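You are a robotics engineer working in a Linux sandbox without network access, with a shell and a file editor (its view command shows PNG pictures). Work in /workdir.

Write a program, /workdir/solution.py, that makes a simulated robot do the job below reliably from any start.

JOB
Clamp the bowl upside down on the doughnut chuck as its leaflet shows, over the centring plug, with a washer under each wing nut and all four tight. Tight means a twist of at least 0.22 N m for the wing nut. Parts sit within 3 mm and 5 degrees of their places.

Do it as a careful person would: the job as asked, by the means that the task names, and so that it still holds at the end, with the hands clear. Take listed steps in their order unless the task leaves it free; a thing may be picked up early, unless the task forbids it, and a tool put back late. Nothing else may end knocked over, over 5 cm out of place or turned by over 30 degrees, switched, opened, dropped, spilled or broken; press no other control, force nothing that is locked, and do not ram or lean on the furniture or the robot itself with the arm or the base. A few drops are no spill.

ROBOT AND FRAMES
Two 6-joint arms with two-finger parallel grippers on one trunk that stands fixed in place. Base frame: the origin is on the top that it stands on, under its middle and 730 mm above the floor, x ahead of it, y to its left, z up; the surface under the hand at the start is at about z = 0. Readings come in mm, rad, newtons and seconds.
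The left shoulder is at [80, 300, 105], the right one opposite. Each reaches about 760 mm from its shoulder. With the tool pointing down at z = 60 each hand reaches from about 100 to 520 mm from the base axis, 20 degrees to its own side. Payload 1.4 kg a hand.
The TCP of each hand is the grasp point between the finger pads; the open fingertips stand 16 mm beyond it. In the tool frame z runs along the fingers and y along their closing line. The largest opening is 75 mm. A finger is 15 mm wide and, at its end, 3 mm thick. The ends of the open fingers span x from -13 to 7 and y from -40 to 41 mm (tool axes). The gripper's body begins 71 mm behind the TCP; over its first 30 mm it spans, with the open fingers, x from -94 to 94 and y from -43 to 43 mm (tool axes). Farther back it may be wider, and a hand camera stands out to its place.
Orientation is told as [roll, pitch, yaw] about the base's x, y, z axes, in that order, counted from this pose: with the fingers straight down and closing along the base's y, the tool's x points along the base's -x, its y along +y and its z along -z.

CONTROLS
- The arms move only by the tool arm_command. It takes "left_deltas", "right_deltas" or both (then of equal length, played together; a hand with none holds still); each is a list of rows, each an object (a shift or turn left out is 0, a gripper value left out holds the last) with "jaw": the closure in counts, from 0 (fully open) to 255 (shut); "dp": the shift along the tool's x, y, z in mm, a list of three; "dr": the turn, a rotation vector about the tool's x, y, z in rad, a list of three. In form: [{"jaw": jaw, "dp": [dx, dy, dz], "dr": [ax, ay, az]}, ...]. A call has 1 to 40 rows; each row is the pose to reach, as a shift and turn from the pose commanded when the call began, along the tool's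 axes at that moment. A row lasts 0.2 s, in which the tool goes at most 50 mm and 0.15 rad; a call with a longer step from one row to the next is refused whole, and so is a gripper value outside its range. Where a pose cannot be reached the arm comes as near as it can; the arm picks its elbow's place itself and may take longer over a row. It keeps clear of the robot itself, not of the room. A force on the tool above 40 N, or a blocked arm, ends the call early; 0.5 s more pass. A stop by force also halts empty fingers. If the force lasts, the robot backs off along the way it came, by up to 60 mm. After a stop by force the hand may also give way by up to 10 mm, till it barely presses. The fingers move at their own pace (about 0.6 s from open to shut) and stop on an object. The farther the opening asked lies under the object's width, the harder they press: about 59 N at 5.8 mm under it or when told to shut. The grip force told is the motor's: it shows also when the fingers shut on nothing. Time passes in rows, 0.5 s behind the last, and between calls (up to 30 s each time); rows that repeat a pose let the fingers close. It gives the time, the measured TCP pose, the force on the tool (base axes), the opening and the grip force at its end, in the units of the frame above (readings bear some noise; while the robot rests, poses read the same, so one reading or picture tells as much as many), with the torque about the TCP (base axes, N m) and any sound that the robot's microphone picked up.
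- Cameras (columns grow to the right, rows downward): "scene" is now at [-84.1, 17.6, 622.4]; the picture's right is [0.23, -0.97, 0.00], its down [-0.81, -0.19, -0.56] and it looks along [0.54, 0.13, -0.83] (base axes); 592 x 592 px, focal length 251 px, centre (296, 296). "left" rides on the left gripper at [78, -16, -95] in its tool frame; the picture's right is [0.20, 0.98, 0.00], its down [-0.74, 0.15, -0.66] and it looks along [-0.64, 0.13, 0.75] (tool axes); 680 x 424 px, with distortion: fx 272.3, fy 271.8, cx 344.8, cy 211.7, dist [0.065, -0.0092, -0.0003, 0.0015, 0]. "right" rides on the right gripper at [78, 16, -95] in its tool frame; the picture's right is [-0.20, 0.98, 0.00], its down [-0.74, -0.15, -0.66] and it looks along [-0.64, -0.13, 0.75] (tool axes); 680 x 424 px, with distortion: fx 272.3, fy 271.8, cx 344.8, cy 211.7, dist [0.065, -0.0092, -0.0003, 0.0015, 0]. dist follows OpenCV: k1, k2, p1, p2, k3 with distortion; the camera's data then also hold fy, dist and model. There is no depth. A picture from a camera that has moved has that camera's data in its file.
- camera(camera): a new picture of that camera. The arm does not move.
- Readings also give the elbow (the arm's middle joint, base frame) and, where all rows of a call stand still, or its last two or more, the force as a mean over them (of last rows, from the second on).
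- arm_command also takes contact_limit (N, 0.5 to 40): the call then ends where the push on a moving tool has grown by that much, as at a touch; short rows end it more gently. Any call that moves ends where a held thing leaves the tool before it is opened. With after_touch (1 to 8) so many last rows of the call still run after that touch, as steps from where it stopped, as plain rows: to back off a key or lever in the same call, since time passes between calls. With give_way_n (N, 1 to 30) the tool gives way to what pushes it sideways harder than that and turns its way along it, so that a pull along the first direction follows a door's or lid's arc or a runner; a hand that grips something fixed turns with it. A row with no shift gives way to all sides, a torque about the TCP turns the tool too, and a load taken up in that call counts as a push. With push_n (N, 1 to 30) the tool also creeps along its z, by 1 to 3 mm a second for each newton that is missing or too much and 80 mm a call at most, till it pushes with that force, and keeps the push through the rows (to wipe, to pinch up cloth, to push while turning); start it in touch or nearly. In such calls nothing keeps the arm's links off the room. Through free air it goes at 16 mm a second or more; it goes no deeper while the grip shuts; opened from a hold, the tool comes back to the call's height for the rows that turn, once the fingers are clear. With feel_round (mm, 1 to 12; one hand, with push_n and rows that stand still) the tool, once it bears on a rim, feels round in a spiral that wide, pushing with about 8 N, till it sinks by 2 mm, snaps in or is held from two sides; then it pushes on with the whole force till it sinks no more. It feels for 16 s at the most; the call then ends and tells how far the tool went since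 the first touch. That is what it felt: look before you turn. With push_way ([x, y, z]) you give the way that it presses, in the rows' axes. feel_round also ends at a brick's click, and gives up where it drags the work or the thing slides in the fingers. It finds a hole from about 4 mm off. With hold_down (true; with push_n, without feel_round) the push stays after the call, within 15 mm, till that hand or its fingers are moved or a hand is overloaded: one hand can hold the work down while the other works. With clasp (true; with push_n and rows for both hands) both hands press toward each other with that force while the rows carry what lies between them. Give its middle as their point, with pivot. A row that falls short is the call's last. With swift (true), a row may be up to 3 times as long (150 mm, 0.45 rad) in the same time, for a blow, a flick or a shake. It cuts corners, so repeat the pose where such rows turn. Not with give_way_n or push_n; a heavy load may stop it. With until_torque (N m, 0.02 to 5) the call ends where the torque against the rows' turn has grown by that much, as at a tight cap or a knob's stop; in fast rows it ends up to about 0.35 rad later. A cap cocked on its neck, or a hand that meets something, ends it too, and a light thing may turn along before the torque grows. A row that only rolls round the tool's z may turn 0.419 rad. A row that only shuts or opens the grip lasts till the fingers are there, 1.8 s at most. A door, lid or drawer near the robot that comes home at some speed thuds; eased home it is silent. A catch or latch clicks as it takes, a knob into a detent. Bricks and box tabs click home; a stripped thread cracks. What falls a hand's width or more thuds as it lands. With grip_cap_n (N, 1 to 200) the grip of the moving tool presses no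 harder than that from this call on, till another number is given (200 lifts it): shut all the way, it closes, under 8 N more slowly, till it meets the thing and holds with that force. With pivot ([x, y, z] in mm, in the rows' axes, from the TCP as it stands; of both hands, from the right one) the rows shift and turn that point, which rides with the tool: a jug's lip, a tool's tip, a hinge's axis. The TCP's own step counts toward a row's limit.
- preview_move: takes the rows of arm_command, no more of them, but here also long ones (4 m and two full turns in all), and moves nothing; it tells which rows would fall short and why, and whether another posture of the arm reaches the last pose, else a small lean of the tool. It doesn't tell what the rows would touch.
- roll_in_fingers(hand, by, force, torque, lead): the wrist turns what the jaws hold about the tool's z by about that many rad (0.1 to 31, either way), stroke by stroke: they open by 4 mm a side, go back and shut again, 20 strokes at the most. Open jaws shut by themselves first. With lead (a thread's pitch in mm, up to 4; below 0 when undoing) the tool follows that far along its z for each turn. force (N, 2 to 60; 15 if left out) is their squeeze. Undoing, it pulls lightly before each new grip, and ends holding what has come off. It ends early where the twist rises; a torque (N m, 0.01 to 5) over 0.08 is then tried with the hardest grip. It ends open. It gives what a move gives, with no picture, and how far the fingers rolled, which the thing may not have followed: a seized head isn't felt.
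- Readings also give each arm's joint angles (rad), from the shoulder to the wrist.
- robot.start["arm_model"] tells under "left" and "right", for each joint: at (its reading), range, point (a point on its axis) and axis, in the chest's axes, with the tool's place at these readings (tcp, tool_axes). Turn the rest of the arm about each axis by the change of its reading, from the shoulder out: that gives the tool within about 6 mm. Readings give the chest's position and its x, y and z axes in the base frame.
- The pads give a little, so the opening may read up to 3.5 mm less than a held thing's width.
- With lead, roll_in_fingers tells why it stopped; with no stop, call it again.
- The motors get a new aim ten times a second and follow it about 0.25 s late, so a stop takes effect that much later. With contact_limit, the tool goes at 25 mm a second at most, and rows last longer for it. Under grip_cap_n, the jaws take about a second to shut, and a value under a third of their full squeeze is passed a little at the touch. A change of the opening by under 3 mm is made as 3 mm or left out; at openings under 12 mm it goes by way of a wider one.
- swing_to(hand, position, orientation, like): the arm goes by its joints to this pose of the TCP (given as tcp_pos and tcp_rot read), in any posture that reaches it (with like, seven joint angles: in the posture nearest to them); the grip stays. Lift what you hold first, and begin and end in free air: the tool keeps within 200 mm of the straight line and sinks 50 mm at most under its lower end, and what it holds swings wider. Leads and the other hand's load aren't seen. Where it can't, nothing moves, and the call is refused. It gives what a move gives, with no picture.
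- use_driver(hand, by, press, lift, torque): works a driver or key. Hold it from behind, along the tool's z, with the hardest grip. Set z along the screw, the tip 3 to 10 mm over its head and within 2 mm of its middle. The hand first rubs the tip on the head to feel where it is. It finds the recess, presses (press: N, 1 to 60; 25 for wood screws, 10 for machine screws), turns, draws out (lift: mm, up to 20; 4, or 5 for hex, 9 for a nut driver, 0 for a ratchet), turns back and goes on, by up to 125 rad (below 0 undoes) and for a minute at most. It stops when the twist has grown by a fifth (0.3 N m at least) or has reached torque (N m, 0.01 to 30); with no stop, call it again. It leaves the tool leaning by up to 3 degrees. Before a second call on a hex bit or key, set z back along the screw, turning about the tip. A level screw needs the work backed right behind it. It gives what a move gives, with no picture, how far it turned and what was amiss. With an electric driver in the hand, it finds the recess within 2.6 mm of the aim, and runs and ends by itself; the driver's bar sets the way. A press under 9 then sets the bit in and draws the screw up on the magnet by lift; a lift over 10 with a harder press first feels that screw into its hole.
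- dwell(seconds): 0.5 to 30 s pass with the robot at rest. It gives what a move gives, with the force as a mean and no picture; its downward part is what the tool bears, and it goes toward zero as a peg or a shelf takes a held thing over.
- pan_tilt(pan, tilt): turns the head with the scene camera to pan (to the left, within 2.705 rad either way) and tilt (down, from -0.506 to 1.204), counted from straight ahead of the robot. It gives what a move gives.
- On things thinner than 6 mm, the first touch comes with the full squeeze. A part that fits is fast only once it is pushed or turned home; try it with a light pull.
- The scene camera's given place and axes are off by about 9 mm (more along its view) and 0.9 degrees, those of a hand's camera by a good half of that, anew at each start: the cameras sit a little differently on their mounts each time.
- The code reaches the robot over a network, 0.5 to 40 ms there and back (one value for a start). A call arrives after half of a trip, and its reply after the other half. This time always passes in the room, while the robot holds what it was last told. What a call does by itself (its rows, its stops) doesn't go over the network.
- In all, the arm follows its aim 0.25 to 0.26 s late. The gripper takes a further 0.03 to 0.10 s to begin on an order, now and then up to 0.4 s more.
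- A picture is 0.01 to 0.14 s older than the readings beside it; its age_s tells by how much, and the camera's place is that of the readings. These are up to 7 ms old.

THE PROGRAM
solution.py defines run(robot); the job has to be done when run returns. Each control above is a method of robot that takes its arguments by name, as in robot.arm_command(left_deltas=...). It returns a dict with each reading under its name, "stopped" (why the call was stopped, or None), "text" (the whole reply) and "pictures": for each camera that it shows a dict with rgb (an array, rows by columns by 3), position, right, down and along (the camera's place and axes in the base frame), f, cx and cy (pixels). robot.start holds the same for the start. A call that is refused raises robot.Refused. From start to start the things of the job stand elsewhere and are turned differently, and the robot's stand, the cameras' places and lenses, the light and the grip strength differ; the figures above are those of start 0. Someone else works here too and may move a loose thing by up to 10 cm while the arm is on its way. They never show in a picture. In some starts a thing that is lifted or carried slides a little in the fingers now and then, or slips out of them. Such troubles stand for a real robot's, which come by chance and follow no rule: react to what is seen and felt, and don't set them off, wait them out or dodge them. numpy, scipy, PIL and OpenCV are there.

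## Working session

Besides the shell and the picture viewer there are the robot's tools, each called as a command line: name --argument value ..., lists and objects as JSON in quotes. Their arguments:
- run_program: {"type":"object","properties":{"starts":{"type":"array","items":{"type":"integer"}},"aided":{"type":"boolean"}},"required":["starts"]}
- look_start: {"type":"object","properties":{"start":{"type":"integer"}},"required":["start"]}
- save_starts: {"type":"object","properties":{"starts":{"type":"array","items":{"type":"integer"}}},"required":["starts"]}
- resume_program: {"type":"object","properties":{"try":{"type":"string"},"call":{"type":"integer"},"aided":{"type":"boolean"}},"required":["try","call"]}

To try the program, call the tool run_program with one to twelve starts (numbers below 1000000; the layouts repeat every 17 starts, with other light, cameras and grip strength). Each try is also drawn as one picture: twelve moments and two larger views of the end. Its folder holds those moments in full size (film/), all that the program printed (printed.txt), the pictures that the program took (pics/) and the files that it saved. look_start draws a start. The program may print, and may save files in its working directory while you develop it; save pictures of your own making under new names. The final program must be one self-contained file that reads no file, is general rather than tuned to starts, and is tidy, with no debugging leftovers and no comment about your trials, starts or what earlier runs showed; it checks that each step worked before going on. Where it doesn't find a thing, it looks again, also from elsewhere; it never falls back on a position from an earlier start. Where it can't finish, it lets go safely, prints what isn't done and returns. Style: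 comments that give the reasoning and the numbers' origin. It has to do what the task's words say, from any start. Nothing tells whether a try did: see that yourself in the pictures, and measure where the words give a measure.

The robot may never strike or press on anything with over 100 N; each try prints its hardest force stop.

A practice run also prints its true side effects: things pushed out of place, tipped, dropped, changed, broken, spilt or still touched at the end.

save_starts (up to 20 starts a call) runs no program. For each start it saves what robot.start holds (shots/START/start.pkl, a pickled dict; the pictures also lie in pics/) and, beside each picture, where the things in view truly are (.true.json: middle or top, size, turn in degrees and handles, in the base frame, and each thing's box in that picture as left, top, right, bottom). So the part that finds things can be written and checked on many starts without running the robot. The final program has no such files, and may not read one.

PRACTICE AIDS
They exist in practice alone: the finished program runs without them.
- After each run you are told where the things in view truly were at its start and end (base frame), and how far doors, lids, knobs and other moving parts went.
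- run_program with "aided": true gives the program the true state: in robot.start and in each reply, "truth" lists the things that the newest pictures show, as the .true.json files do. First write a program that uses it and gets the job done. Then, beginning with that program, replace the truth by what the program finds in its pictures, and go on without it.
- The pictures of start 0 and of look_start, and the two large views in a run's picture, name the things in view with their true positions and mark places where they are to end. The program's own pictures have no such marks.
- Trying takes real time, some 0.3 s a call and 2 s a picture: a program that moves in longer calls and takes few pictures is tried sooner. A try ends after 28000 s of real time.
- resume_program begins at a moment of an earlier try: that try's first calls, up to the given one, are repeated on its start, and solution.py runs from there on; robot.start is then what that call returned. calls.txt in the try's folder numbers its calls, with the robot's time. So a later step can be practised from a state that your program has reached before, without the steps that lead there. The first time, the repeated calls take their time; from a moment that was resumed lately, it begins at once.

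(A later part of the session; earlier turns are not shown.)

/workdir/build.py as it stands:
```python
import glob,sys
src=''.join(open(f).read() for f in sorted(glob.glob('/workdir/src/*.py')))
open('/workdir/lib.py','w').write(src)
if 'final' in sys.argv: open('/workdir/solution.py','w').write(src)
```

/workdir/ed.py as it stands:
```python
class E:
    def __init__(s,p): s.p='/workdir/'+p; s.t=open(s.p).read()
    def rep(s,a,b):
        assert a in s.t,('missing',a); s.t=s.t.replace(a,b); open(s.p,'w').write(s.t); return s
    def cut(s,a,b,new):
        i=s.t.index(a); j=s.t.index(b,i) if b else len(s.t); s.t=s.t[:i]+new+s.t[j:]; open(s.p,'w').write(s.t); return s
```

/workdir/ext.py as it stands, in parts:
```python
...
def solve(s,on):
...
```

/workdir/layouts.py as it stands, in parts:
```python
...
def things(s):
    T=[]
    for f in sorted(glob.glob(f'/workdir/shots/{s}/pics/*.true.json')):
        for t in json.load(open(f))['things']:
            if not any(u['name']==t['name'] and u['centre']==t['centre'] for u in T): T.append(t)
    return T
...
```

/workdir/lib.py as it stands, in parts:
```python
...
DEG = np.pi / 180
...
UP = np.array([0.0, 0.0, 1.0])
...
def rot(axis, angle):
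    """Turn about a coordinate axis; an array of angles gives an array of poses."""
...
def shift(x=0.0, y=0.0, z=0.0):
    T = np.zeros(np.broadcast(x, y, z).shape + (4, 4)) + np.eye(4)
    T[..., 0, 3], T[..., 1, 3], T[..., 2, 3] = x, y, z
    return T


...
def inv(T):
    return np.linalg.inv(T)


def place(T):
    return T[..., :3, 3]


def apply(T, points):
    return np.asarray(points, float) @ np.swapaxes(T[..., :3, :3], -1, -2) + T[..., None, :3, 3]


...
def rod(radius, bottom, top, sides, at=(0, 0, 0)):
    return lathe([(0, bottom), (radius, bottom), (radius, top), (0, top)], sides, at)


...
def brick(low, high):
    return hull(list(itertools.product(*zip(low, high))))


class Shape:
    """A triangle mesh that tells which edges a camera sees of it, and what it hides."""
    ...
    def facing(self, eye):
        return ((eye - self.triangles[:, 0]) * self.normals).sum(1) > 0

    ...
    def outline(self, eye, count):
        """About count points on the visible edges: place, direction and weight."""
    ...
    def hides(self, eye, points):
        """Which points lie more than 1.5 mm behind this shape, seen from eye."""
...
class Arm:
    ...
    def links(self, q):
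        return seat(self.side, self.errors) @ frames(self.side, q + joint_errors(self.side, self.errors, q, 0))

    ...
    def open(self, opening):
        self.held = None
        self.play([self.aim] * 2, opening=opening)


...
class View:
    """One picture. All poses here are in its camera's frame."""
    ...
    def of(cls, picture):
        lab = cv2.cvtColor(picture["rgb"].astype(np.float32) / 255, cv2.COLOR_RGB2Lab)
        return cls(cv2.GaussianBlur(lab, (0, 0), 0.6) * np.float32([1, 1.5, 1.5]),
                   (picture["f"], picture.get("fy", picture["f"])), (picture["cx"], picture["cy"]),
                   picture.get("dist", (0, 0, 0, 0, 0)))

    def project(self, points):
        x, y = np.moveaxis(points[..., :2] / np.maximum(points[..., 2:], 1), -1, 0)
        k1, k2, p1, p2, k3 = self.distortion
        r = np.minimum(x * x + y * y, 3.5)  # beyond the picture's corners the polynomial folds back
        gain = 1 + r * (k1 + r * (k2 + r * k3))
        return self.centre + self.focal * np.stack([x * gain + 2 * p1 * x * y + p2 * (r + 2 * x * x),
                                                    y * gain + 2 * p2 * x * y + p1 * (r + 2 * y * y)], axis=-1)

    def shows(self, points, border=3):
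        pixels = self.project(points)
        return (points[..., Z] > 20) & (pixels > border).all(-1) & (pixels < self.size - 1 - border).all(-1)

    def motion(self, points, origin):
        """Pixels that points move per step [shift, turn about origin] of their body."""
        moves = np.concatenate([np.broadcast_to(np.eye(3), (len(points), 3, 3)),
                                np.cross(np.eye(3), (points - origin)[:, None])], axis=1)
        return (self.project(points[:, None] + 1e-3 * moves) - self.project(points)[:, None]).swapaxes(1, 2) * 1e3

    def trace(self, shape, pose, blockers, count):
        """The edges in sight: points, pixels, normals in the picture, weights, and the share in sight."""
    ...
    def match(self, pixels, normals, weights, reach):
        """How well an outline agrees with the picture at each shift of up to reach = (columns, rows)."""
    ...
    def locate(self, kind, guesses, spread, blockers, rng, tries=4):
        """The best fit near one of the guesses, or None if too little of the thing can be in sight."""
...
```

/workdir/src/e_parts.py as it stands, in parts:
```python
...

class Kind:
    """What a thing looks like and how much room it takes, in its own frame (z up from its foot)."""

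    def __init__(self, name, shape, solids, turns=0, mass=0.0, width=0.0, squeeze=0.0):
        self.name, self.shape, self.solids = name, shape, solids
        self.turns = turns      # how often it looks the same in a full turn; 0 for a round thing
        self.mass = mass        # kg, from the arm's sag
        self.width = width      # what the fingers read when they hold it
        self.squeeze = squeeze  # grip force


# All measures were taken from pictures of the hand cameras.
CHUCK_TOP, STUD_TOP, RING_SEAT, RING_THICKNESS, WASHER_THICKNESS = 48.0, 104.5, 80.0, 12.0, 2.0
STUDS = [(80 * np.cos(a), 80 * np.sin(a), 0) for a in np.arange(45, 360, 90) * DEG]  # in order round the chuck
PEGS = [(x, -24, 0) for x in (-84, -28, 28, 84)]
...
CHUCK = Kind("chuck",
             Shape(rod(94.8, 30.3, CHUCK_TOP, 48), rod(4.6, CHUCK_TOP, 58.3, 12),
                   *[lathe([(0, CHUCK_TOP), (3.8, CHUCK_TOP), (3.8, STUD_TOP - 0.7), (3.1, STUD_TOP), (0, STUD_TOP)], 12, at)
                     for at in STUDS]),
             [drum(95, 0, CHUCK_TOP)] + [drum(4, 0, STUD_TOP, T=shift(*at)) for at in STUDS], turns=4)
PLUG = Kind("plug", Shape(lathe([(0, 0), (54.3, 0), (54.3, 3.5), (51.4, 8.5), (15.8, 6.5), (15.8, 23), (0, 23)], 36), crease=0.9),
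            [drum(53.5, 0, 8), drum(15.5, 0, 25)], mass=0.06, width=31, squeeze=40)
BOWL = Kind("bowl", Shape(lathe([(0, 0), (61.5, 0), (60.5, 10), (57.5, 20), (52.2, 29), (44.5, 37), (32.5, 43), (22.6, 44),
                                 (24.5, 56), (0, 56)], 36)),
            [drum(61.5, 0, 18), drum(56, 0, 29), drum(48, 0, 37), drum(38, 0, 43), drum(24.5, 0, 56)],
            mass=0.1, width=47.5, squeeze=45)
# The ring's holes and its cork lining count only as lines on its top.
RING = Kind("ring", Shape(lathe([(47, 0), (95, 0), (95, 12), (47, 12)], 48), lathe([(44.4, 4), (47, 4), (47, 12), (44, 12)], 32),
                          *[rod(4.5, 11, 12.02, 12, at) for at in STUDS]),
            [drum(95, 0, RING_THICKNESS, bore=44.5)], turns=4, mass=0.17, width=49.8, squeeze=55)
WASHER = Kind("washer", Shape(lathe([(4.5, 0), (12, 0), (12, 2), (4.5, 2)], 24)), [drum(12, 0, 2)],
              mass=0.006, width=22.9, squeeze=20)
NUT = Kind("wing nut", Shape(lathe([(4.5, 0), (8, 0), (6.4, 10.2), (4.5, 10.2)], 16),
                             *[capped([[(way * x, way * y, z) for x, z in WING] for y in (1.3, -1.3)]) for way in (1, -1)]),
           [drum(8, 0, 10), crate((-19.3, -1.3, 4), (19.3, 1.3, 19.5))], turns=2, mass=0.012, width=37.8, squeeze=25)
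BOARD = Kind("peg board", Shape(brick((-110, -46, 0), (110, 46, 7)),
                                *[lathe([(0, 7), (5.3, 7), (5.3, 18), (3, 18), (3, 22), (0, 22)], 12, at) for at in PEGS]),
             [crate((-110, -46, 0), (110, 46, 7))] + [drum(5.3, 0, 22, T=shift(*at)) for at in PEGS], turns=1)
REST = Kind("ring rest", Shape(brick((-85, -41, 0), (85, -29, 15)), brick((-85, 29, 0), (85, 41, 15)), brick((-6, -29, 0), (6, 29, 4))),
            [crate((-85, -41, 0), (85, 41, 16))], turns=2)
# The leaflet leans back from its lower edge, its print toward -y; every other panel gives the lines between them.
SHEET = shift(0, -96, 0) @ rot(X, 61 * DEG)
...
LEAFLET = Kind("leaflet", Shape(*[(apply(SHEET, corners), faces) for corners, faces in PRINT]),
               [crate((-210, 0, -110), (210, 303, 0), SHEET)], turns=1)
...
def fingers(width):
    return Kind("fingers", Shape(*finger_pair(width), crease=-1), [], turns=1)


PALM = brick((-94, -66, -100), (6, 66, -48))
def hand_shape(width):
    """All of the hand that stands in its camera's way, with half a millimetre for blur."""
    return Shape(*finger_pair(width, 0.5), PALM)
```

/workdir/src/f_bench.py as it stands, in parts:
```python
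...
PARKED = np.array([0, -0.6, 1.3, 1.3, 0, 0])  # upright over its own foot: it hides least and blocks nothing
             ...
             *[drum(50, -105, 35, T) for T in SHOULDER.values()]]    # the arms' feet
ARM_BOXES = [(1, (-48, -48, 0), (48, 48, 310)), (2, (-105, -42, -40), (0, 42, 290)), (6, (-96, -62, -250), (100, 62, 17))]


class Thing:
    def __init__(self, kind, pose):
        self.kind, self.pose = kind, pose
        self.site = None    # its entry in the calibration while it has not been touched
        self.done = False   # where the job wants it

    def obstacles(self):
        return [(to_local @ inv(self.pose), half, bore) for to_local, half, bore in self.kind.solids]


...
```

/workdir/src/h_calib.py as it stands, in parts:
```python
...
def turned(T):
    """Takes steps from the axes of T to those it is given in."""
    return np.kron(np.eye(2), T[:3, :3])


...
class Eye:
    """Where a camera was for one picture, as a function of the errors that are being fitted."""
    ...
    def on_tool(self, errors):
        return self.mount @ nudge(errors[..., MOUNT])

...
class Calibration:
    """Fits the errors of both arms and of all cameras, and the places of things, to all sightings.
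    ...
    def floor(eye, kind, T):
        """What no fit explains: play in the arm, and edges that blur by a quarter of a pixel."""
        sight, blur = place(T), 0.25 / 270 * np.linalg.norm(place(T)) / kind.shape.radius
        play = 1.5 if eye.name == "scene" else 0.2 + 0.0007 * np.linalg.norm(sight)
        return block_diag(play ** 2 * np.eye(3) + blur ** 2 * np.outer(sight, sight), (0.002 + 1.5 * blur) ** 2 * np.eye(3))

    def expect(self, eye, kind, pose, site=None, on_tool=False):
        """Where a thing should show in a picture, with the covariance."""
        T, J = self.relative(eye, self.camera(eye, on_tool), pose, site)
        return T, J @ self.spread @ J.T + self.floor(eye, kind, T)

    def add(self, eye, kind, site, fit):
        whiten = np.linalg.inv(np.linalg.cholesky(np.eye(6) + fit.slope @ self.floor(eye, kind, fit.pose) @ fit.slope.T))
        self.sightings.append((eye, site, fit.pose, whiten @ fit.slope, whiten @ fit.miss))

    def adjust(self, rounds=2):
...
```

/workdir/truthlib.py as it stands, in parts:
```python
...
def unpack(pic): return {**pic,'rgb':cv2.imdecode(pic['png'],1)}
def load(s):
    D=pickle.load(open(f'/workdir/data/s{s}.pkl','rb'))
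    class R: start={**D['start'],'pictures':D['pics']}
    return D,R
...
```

```bash
cd /workdir && python3 - <<'EOF'
from ed import E
e=E('src/e_parts.py')
e.cut('class Kind','# All measures','''FLAT = (0.3, 0.004)  # spread of height and tilt for what lies flat on the top


class Kind:
    """What a thing looks like and how much room it takes, in its own frame (z up from its foot)."""

    def __init__(self, name, shape, solids=(), turns=0, rests=(np.eye(4),), give=FLAT, tint=None, grip=(0, 0, 0)):
        self.name, self.shape, self.solids = name, shape, solids
        self.turns = turns  # how often it looks the same in a full turn; 0 for a round thing
        self.rests = rests  # the poses in which it is found ...
        self.give = give    # ... and their spread in height and tilt
        self.tint = tint    # its least difference from the bench in L, a and b is 1 / tint
        self.mass, self.width, self.squeeze = grip  # kg; what the fingers read on it; how hard they grip

    def spread(self, across, turn):
        """Of a pose at rest whose place and heading are known that well."""
        return np.array([across, across, self.give[0], self.give[1], self.give[1], turn if self.turns else 1e-3])

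    def headings(self, step):
        """Turns about the upright that give each look once, so many rad apart."""
        return rot(Z, np.arange(0, 2 * np.pi / self.turns - 1e-6, step) if self.turns else np.zeros(1))


WOOD = (0, 0, 1 / 12)
''')
e.rep("for at in STUDS], turns=4)","for at in STUDS], turns=4, tint=WOOD)")
e.rep("mass=0.06, width=31, squeeze=40)","tint=(1 / 15, 0, 1 / 15), grip=(0.06, 31, 40))")
e.rep("mass=0.1, width=47.5, squeeze=45)","tint=(0, 1 / 12, 0), grip=(0.1, 47.5, 45))")
e.rep("turns=4, mass=0.17, width=49.8, squeeze=55)","turns=4, rests=[shift(z=8)], give=(7, 0.09), tint=WOOD,\n            grip=(0.17, 49.8, 55))")
e.rep("mass=0.006, width=22.9, squeeze=20)","grip=(0.006, 22.9, 20))")
e.rep("turns=2, mass=0.012, width=37.8, squeeze=25)","turns=2,\n           rests=[shift(z=z) @ rot(X, tilt * DEG) @ shift(z=-10) for z, tilt in ((6.3, 96), (6.3, -96), (10, 0))],\n           give=(3, 0.2), grip=(0.012, 37.8, 25))")
e.rep("for at in PEGS], turns=1)","for at in PEGS], turns=1, tint=WOOD)")
e.rep("(85, 41, 16))], turns=2)","(85, 41, 16))], turns=2, tint=(-1 / 3, 0, 0))")
e.rep('crease=-1), [], turns=1)','crease=-1), turns=1)')
e=E('src/f_bench.py')
e.cut('ARM_BOXES =','class Thing','''# An arm as boxes on its links: upper arm, forearm, then motor, body, fingers and camera of the hand.
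ARM_BOXES = [(1, (-45, -45, 0), (45, 45, 310)), (2, (-100, -40, -40), (0, 40, 290)), (6, (-78, -36, -260), (-10, 36, -86)),
             (6, (-96, -62, -86), (8, 62, -48)), (6, (-60, -48, -48), (6, 48, 17)), (6, (0, -32, -122), (102, 32, -78))]


''')
E('src/h_calib.py').rep('''    def add(self, eye''','''    def add(self, eye''')
EOF
cat > src/i_look.py <<'EOF'


# ---------------------------------------------------------------- looking for things

Shot = collections.namedtuple("Shot", "eye view robot")  # robot: its own parts that are in the way
LIMBS = [(link, Shape(brick(low, high))) for link, low, high in ARM_BOXES]
MAST = Shape(rod(55, 0, 75, 12), rod(30, 75, 450, 8))


class Lookout(Bench):
    """Takes pictures, finds things in them, and keeps the calibration up to date."""

    def __init__(self, robot):
        super().__init__(robot)
        self.robot = robot
        self.calibration = Calibration(self.arms)

    def shoot(self, arm=None):
        name = arm.side if arm else "scene"
        return self.develop(self.robot.camera(camera=name)["pictures"][name], arm)

    def develop(self, picture, arm):
        shot = Shot(Eye(picture, arm), View.of(picture), [])
        if arm:
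            self.sight_fingers(shot, arm)
            shot.robot.append((hand_shape(arm.width), inv(shot.eye.on_tool(arm.errors))))
        back = inv(self.camera(shot))
        shot.robot.append((MAST, back))
        for other in self.arms.values():
            if other is not arm:
                shot.robot.extend((shape, back @ other.links(other.q)[link]) for link, shape in LIMBS)
        return shot

    def sight_fingers(self, shot, arm):
        """The fingers in the picture tell how the camera sits on the hand. A few sightings are enough."""
        count = sum(site is None and eye.name == arm.side for eye, site, *_ in self.calibration.sightings)
        if arm.held is None and count < 8:
            kind = fingers(arm.width)
            guess, spread = self.calibration.expect(shot.eye, kind, np.eye(4), on_tool=True)
            fit = shot.view.locate(kind, [guess], spread, [(Shape(PALM), guess)], self.rng)
            if fit and fit.support > 0.5:
                self.calibration.add(shot.eye, kind, None, fit)
                self.calibration.adjust()

    def camera(self, shot):
        return shot.eye.pose(self.calibration.errors[shot.eye.name])

    def blockers(self, shot, but=None):
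        back = inv(self.camera(shot))
        return shot.robot + [(thing.kind.shape, back @ thing.pose) for thing in self.things if thing is not but]

    def tinted(self, shot, kind, T):
        """Does the surface differ from the bench around it as this kind's does?"""
        a, b, c = apply(T, kind.shape.triangles[kind.shape.facing(place(inv(T)))]).swapaxes(0, 1)
        area = np.linalg.norm(np.cross(b - a, c - a), axis=1)
        inside = self.rng.choice((a + b + c) / 3, 60, p=area / area.sum())
        around = apply(T, 1.35 * kind.shape.radius * rot(Z, np.arange(40))[:, :3, X])
        colours = []
        for points in (inside, around):
            columns, rows = shot.view.project(points[shot.view.shows(points)]).astype(int).T
            colours.append(np.median(shot.view.lab[rows, columns], axis=0))
        return (colours[0] - colours[1]) @ kind.tint > 1

    def scan(self, shot, kind, floor=0.0, count=6):
        """Likely poses of a kind on a level surface, from matching its plan with the picture as seen from above."""
        camera, view = self.camera(shot), shot.view
        scale = 1.2 * (camera[Z, 3] - floor) / view.focal[0]
        x, y = np.meshgrid(*[np.arange(-230, 231) * scale + at for at in place(camera)[:2] + 130 * scale * camera[:2, Z]])
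        height = floor + {CHUCK: CHUCK_TOP, BOWL: 5}.get(kind, kind.rests[0][Z, 3] + kind.shape.middle[Z] * (kind is not NUT))
        points = apply(inv(camera), np.dstack([x, y, np.full(x.shape, height)]))
        above = View(cv2.remap(view.lab, view.project(points).astype(np.float32), None, cv2.INTER_LINEAR), (1, 1), (0, 0))
        above.grain = view.grain
        coarse = points[1::3, 1::3]
        free = view.shows(coarse)
        for shape, at in self.blockers(shot):
            free[free] = ~shape.hides(place(inv(at)), apply(inv(at), coarse[free]))
        above.tensor[..., 1:] *= cv2.resize(cv2.erode(free.astype(np.uint8), None), x.shape)[..., None]
        poses = [T @ rest for rest in kind.rests for T in kind.headings(max(0.07, 2.5 * scale / kind.shape.radius))]
        scores = []
        for T in poses:
            points, along, weights = kind.shape.outline(apply(inv(T), [(10, 10, 1e4)])[0], 70)
            normals = np.cross(along @ T[:3, :3].T, UP)[:, :2]
            scores.append(above.match(230 + apply(T, points)[:, :2] / scale, normals, weights, np.array([230, 230])))
        which, score = np.argmax(scores, axis=0), np.max(scores, axis=0)
        for _ in range(count):
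            _, best, _, (column, row) = cv2.minMaxLoc(score)
            cv2.circle(score, (column, row), int(0.7 * kind.shape.radius / scale), 0, -1)
            yield shift(x[row, column], y[row, column], floor) @ poses[which[row, column]]

    def scan_for_leaflet(self, shot, count=6):
        """It has no plan to speak of, so its face is tried all over the bench, in strides of 90 mm."""
        back, view, options = inv(self.camera(shot)), shot.view, []
        for x, y, yaw in itertools.product(range(200, 1000, 90), range(-720, 721, 90), np.arange(-180, 60, 6) * DEG):
            T = back @ shift(x, y) @ rot(Z, yaw)
            if place(inv(T @ SHEET))[Z] > 150 and view.shows(apply(T, [LEAFLET.shape.middle]))[0]:
                _, pixels, normals, weights, shown = view.trace(LEAFLET.shape, T, [], 80)
                _, score, _, at = cv2.minMaxLoc(view.match(pixels, normals, weights, np.array([14, 14])))
                middle = apply(T, [LEAFLET.shape.middle])
                slide = view.motion(middle, place(T))[0, :, :3] @ back[:3, :2]
                options.append((score * shown, shift(*np.linalg.solve(slide, np.subtract(at, 14))) @ inv(back) @ T))
        return [pose for _, pose in sorted(options, key=lambda o: -o[0])[:count]]

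    def spot(self, shot, kind, floor=0.0, count=6):
        """Things of a kind that a picture shows and that are not known yet, as fits, the best first."""
        back, blockers, fits = inv(self.camera(shot)), self.blockers(shot), []
        spread = turned(back) @ np.diag(kind.spread(15 if kind is LEAFLET else 4, 0.08) ** 2) @ turned(back).T
        for pose in self.scan_for_leaflet(shot) if kind is LEAFLET else self.scan(shot, kind, floor, count):
            guesses = back @ pose @ (kind.headings(0.2) if kind is CHUCK else [np.eye(4)])
            fit = shot.view.locate(kind, guesses, spread + Calibration.floor(shot.eye, kind, guesses[0]), blockers, self.rng, 2)
            if fit and fit.shown > 0.4 and (kind.tint is None or self.tinted(shot, kind, fit.pose)):
                fits.append(fit)
        return sorted(fits, key=lambda fit: -fit.support * min(1, 0.4 + fit.shown))
EOF
python3 build.py; cat > t13.py <<'EOF'
import sys,time; from vis import *
from multiprocessing import Pool
cv2.setNumThreads(1)
def one(s):
    D,R=load(s); L=Lookout(R); o=pickle.load(open(f'data/cal{s}.pkl','rb')); out=[]
    shots=[L.develop(unpack(D['pics']['scene']),None)]
    for a in L.arms.values(): a.q=PARKED
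    shots+=[L.develop(unpack(l['pic']),None) for l in D['log'][:2]]
    for kind in (LEAFLET,RING,CHUCK,BOARD,BOWL,PLUG,REST):
        t0=time.time(); T=[p for n,p,t in o['things'] if n==kind.name]; c=[]
        for i,sh in enumerate(shots):
            for f in L.spot(sh,kind,count=4):
                P=L.camera(sh)@f.pose; c.append((f.support*min(1,.4+f.shown),np.linalg.norm(place(P)-place(T[0])) if T else -1,i,P))
        c.sort(key=lambda x:-x[0]); good=[x for x in c if x[1]<30]; bad=[x for x in c if x[1]>=30]
        out.append(f"{kind.name[:5]} {len({x[2] for x in good})}:{good[0][0] if good else 0:.2f}/{bad[0][0] if bad else 0:.2f} d{good[0][1] if good else -1:.0f} {time.time()-t0:.0f}s")
        if c: L.things.append(Thing(kind,c[0][3]))
    print(s,*out,sep=' | ',flush=True)
Pool(2).map(one,[int(a) for a in sys.argv[1:]] or range(17,34),1)
EOF
export OMP_NUM_THREADS=1 OPENBLAS_NUM_THREADS=1; time python3 t13.py
```

```text
18 | leafl 2:0.55/0.37 d17 12s | ring 3:0.81/0.51 d17 1s | chuck 3:0.75/0.29 d12 2s | peg b 1:0.62/0.23 d9 4s | bowl 2:0.82/0.00 d12 1s | plug 0:0.00/0.60 d-1 1s | ring  0:0.00/0.23 d-1 2s
17 | leafl 3:0.59/0.45 d5 12s | ring 3:0.79/0.55 d8 2s | chuck 3:0.73/0.37 d12 2s | peg b 0:0.00/0.00 d-1 4s | bowl 0:0.00/0.00 d-1 1s | plug 0:0.00/0.18 d-1 1s | ring  0:0.00/0.18 d-1 2s
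19 | leafl 3:0.55/0.42 d21 14s | ring 3:0.80/0.38 d27 1s | chuck 3:0.67/0.36 d16 2s | peg b 2:0.71/0.00 d11 3s | bowl 2:0.76/0.00 d17 1s | plug 1:0.57/0.31 d5 1s | ring  2:0.35/0.25 d19 2s
20 | leafl 3:0.68/0.61 d18 13s | ring 3:0.79/0.60 d19 2s | chuck 3:0.74/0.42 d20 2s | peg b 3:0.70/0.31 d11 4s | bowl 2:0.86/0.00 d20 1s | plug 1:0.70/0.56 d9 1s | ring  0:0.00/0.31 d-1 2s
21 | leafl 1:0.53/0.26 d8 11s | ring 3:0.86/0.51 d4 1s | chuck 2:0.76/0.36 d12 2s | peg b 1:0.86/0.00 d6 3s | bowl 2:0.80/0.00 d14 1s | plug 2:0.59/0.57 d8 0s | ring  3:0.76/0.49 d5 2s
22 | leafl 2:0.48/0.36 d8 11s | ring 3:0.75/0.44 d6 2s | chuck 2:0.62/0.34 d7 2s | peg b 1:0.63/0.00 d5 3s | bowl 2:0.76/0.00 d10 1s | plug 1:0.64/0.55 d10 1s | ring  2:0.57/0.24 d6 2s
24 | leafl 3:0.69/0.58 d20 12s | ring 2:0.85/0.49 d10 1s | chuck 3:0.73/0.41 d12 2s | peg b 3:0.79/0.38 d2 3s | bowl 3:0.84/0.00 d13 0s | plug 3:0.70/0.33 d9 1s | ring  2:0.71/0.35 d15 2s
23 | leafl 3:0.70/0.59 d10 12s | ring 2:0.84/0.45 d17 1s | chuck 3:0.75/0.39 d10 2s | peg b 3:0.73/0.24 d7 3s | bowl 3:0.84/0.00 d8 1s | plug 2:0.74/0.26 d4 1s | ring  2:0.52/0.24 d11 2s
25 | leafl 3:0.63/0.52 d9 12s | ring 3:0.83/0.56 d19 1s | chuck 3:0.73/0.34 d10 1s | peg b 3:0.71/0.25 d21 3s | bowl 3:0.83/0.00 d10 0s | plug 3:0.72/0.51 d10 0s | ring  1:0.35/0.17 d3 2s
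26 | leafl 3:0.62/0.39 d6 12s | ring 2:0.82/0.43 d12 1s | chuck 3:0.72/0.36 d7 2s | peg b 3:0.76/0.31 d9 3s | bowl 3:0.81/0.00 d4 0s | plug 2:0.65/0.27 d8 0s | ring  0:0.00/0.26 d-1 2s
28 | leafl 0:0.00/0.47 d-1 10s | ring 1:0.79/0.80 d29 1s | chuck 2:0.78/0.40 d14 1s | peg b 1:0.81/0.28 d15 3s | bowl 0:0.00/0.00 d-1 0s | plug 2:0.56/0.00 d18 1s | ring  3:0.58/0.24 d26 2s
27 | leafl 2:0.60/0.44 d19 11s | ring 3:0.82/0.45 d12 1s | chuck 3:0.74/0.41 d23 2s | peg b 3:0.77/0.24 d12 3s | bowl 2:0.83/0.00 d22 0s | plug 2:0.69/0.52 d21 1s | ring  3:0.67/0.00 d-1 2s
29 | leafl 3:0.72/0.65 d25 11s | ring 1:0.80/0.80 d28 1s | chuck 3:0.74/0.45 d21 2s | peg b 3:0.72/0.00 d23 3s | bowl 2:0.78/0.74 d25 1s | plug 3:0.73/0.46 d20 1s | ring  0:0.00/0.17 d-1 2s
30 | leafl 3:0.56/0.39 d12 12s | ring 3:0.83/0.50 d8 1s | chuck 3:0.74/0.37 d4 2s | peg b 3:0.85/0.00 d8 3s | bowl 2:0.78/0.67 d3 1s | plug 2:0.67/0.59 d15 1s | ring  3:0.71/0.37 d9 2s
31 | leafl 1:0.54/0.41 d10 12s | ring 3:0.88/0.42 d9 1s | chuck 2:0.84/0.54 d15 2s | peg b 1:0.82/0.43 d5 3s | bowl 1:0.71/0.58 d7 1s | plug 0:0.00/0.56 d-1 1s | ring  3:0.73/0.33 d4 1s
32 | leafl 3:0.57/0.42 d14 11s | ring 3:0.79/0.55 d4 2s | chuck 3:0.71/0.45 d15 2s | peg b 1:0.79/0.00 d8 3s | bowl 0:0.00/0.00 d-1 0s | plug 3:0.71/0.17 d11 1s | ring  3:0.59/0.28 d11 2s
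33 | leafl 1:0.59/0.44 d11 11s | ring 3:0.80/0.53 d14 1s | chuck 2:0.79/0.35 d14 1s | peg b 0:0.00/0.00 d-1 3s | bowl 0:0.00/0.00 d-1 0s | plug 1:0.68/0.40 d10 0s | ring  3:0.71/0.37 d12 1s
real	3m7.499s
user	5m43.091s
sys	0m9.957s
```

```bash
cd /workdir && ls && wc -l src/*.py && cat build.py ed.py
```

```text
__pycache__
build.py
cal.py
cal3.pkl
calall.py
data
dev.py
dm.py
ed.py
exp.py
ext.py
fitk.py
geo.py
kin.py
layouts.py
lib.py
mont.py
pics
runs
sfit.py
sfm.py
shapefit.py
shots
sm.py
solution.py
src
start0
t1.py
t10.py
t11.py
t12.py
t13.py
t2.py
t3.py
t4.py
t5.py
t6.py
t7.py
t8.py
t9.py
truthlib.py
view
vis.py
  184 src/a_base.py
  107 src/b_shapes.py
  107 src/c_space.py
  170 src/d_arm.py
   93 src/e_parts.py
   95 src/f_bench.py
  145 src/g_sight.py
  121 src/h_calib.py
  112 src/i_look.py
 1134 total
import glob,sys
src=''.join(open(f).read() for f in sorted(glob.glob('/workdir/src/*.py')))
open('/workdir/lib.py','w').write(src)
if 'final' in sys.argv: open('/workdir/solution.py','w').write(src)
class E:
    def __init__(s,p): s.p='/workdir/'+p; s.t=open(s.p).read()
    def rep(s,a,b):
        assert a in s.t,('missing',a); s.t=s.t.replace(a,b); open(s.p,'w').write(s.t); return s
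    def cut(s,a,b,new):
        i=s.t.index(a); j=s.t.index(b,i) if b else len(s.t); s.t=s.t[:i]+new+s.t[j:]; open(s.p,'w').write(s.t); return s
```

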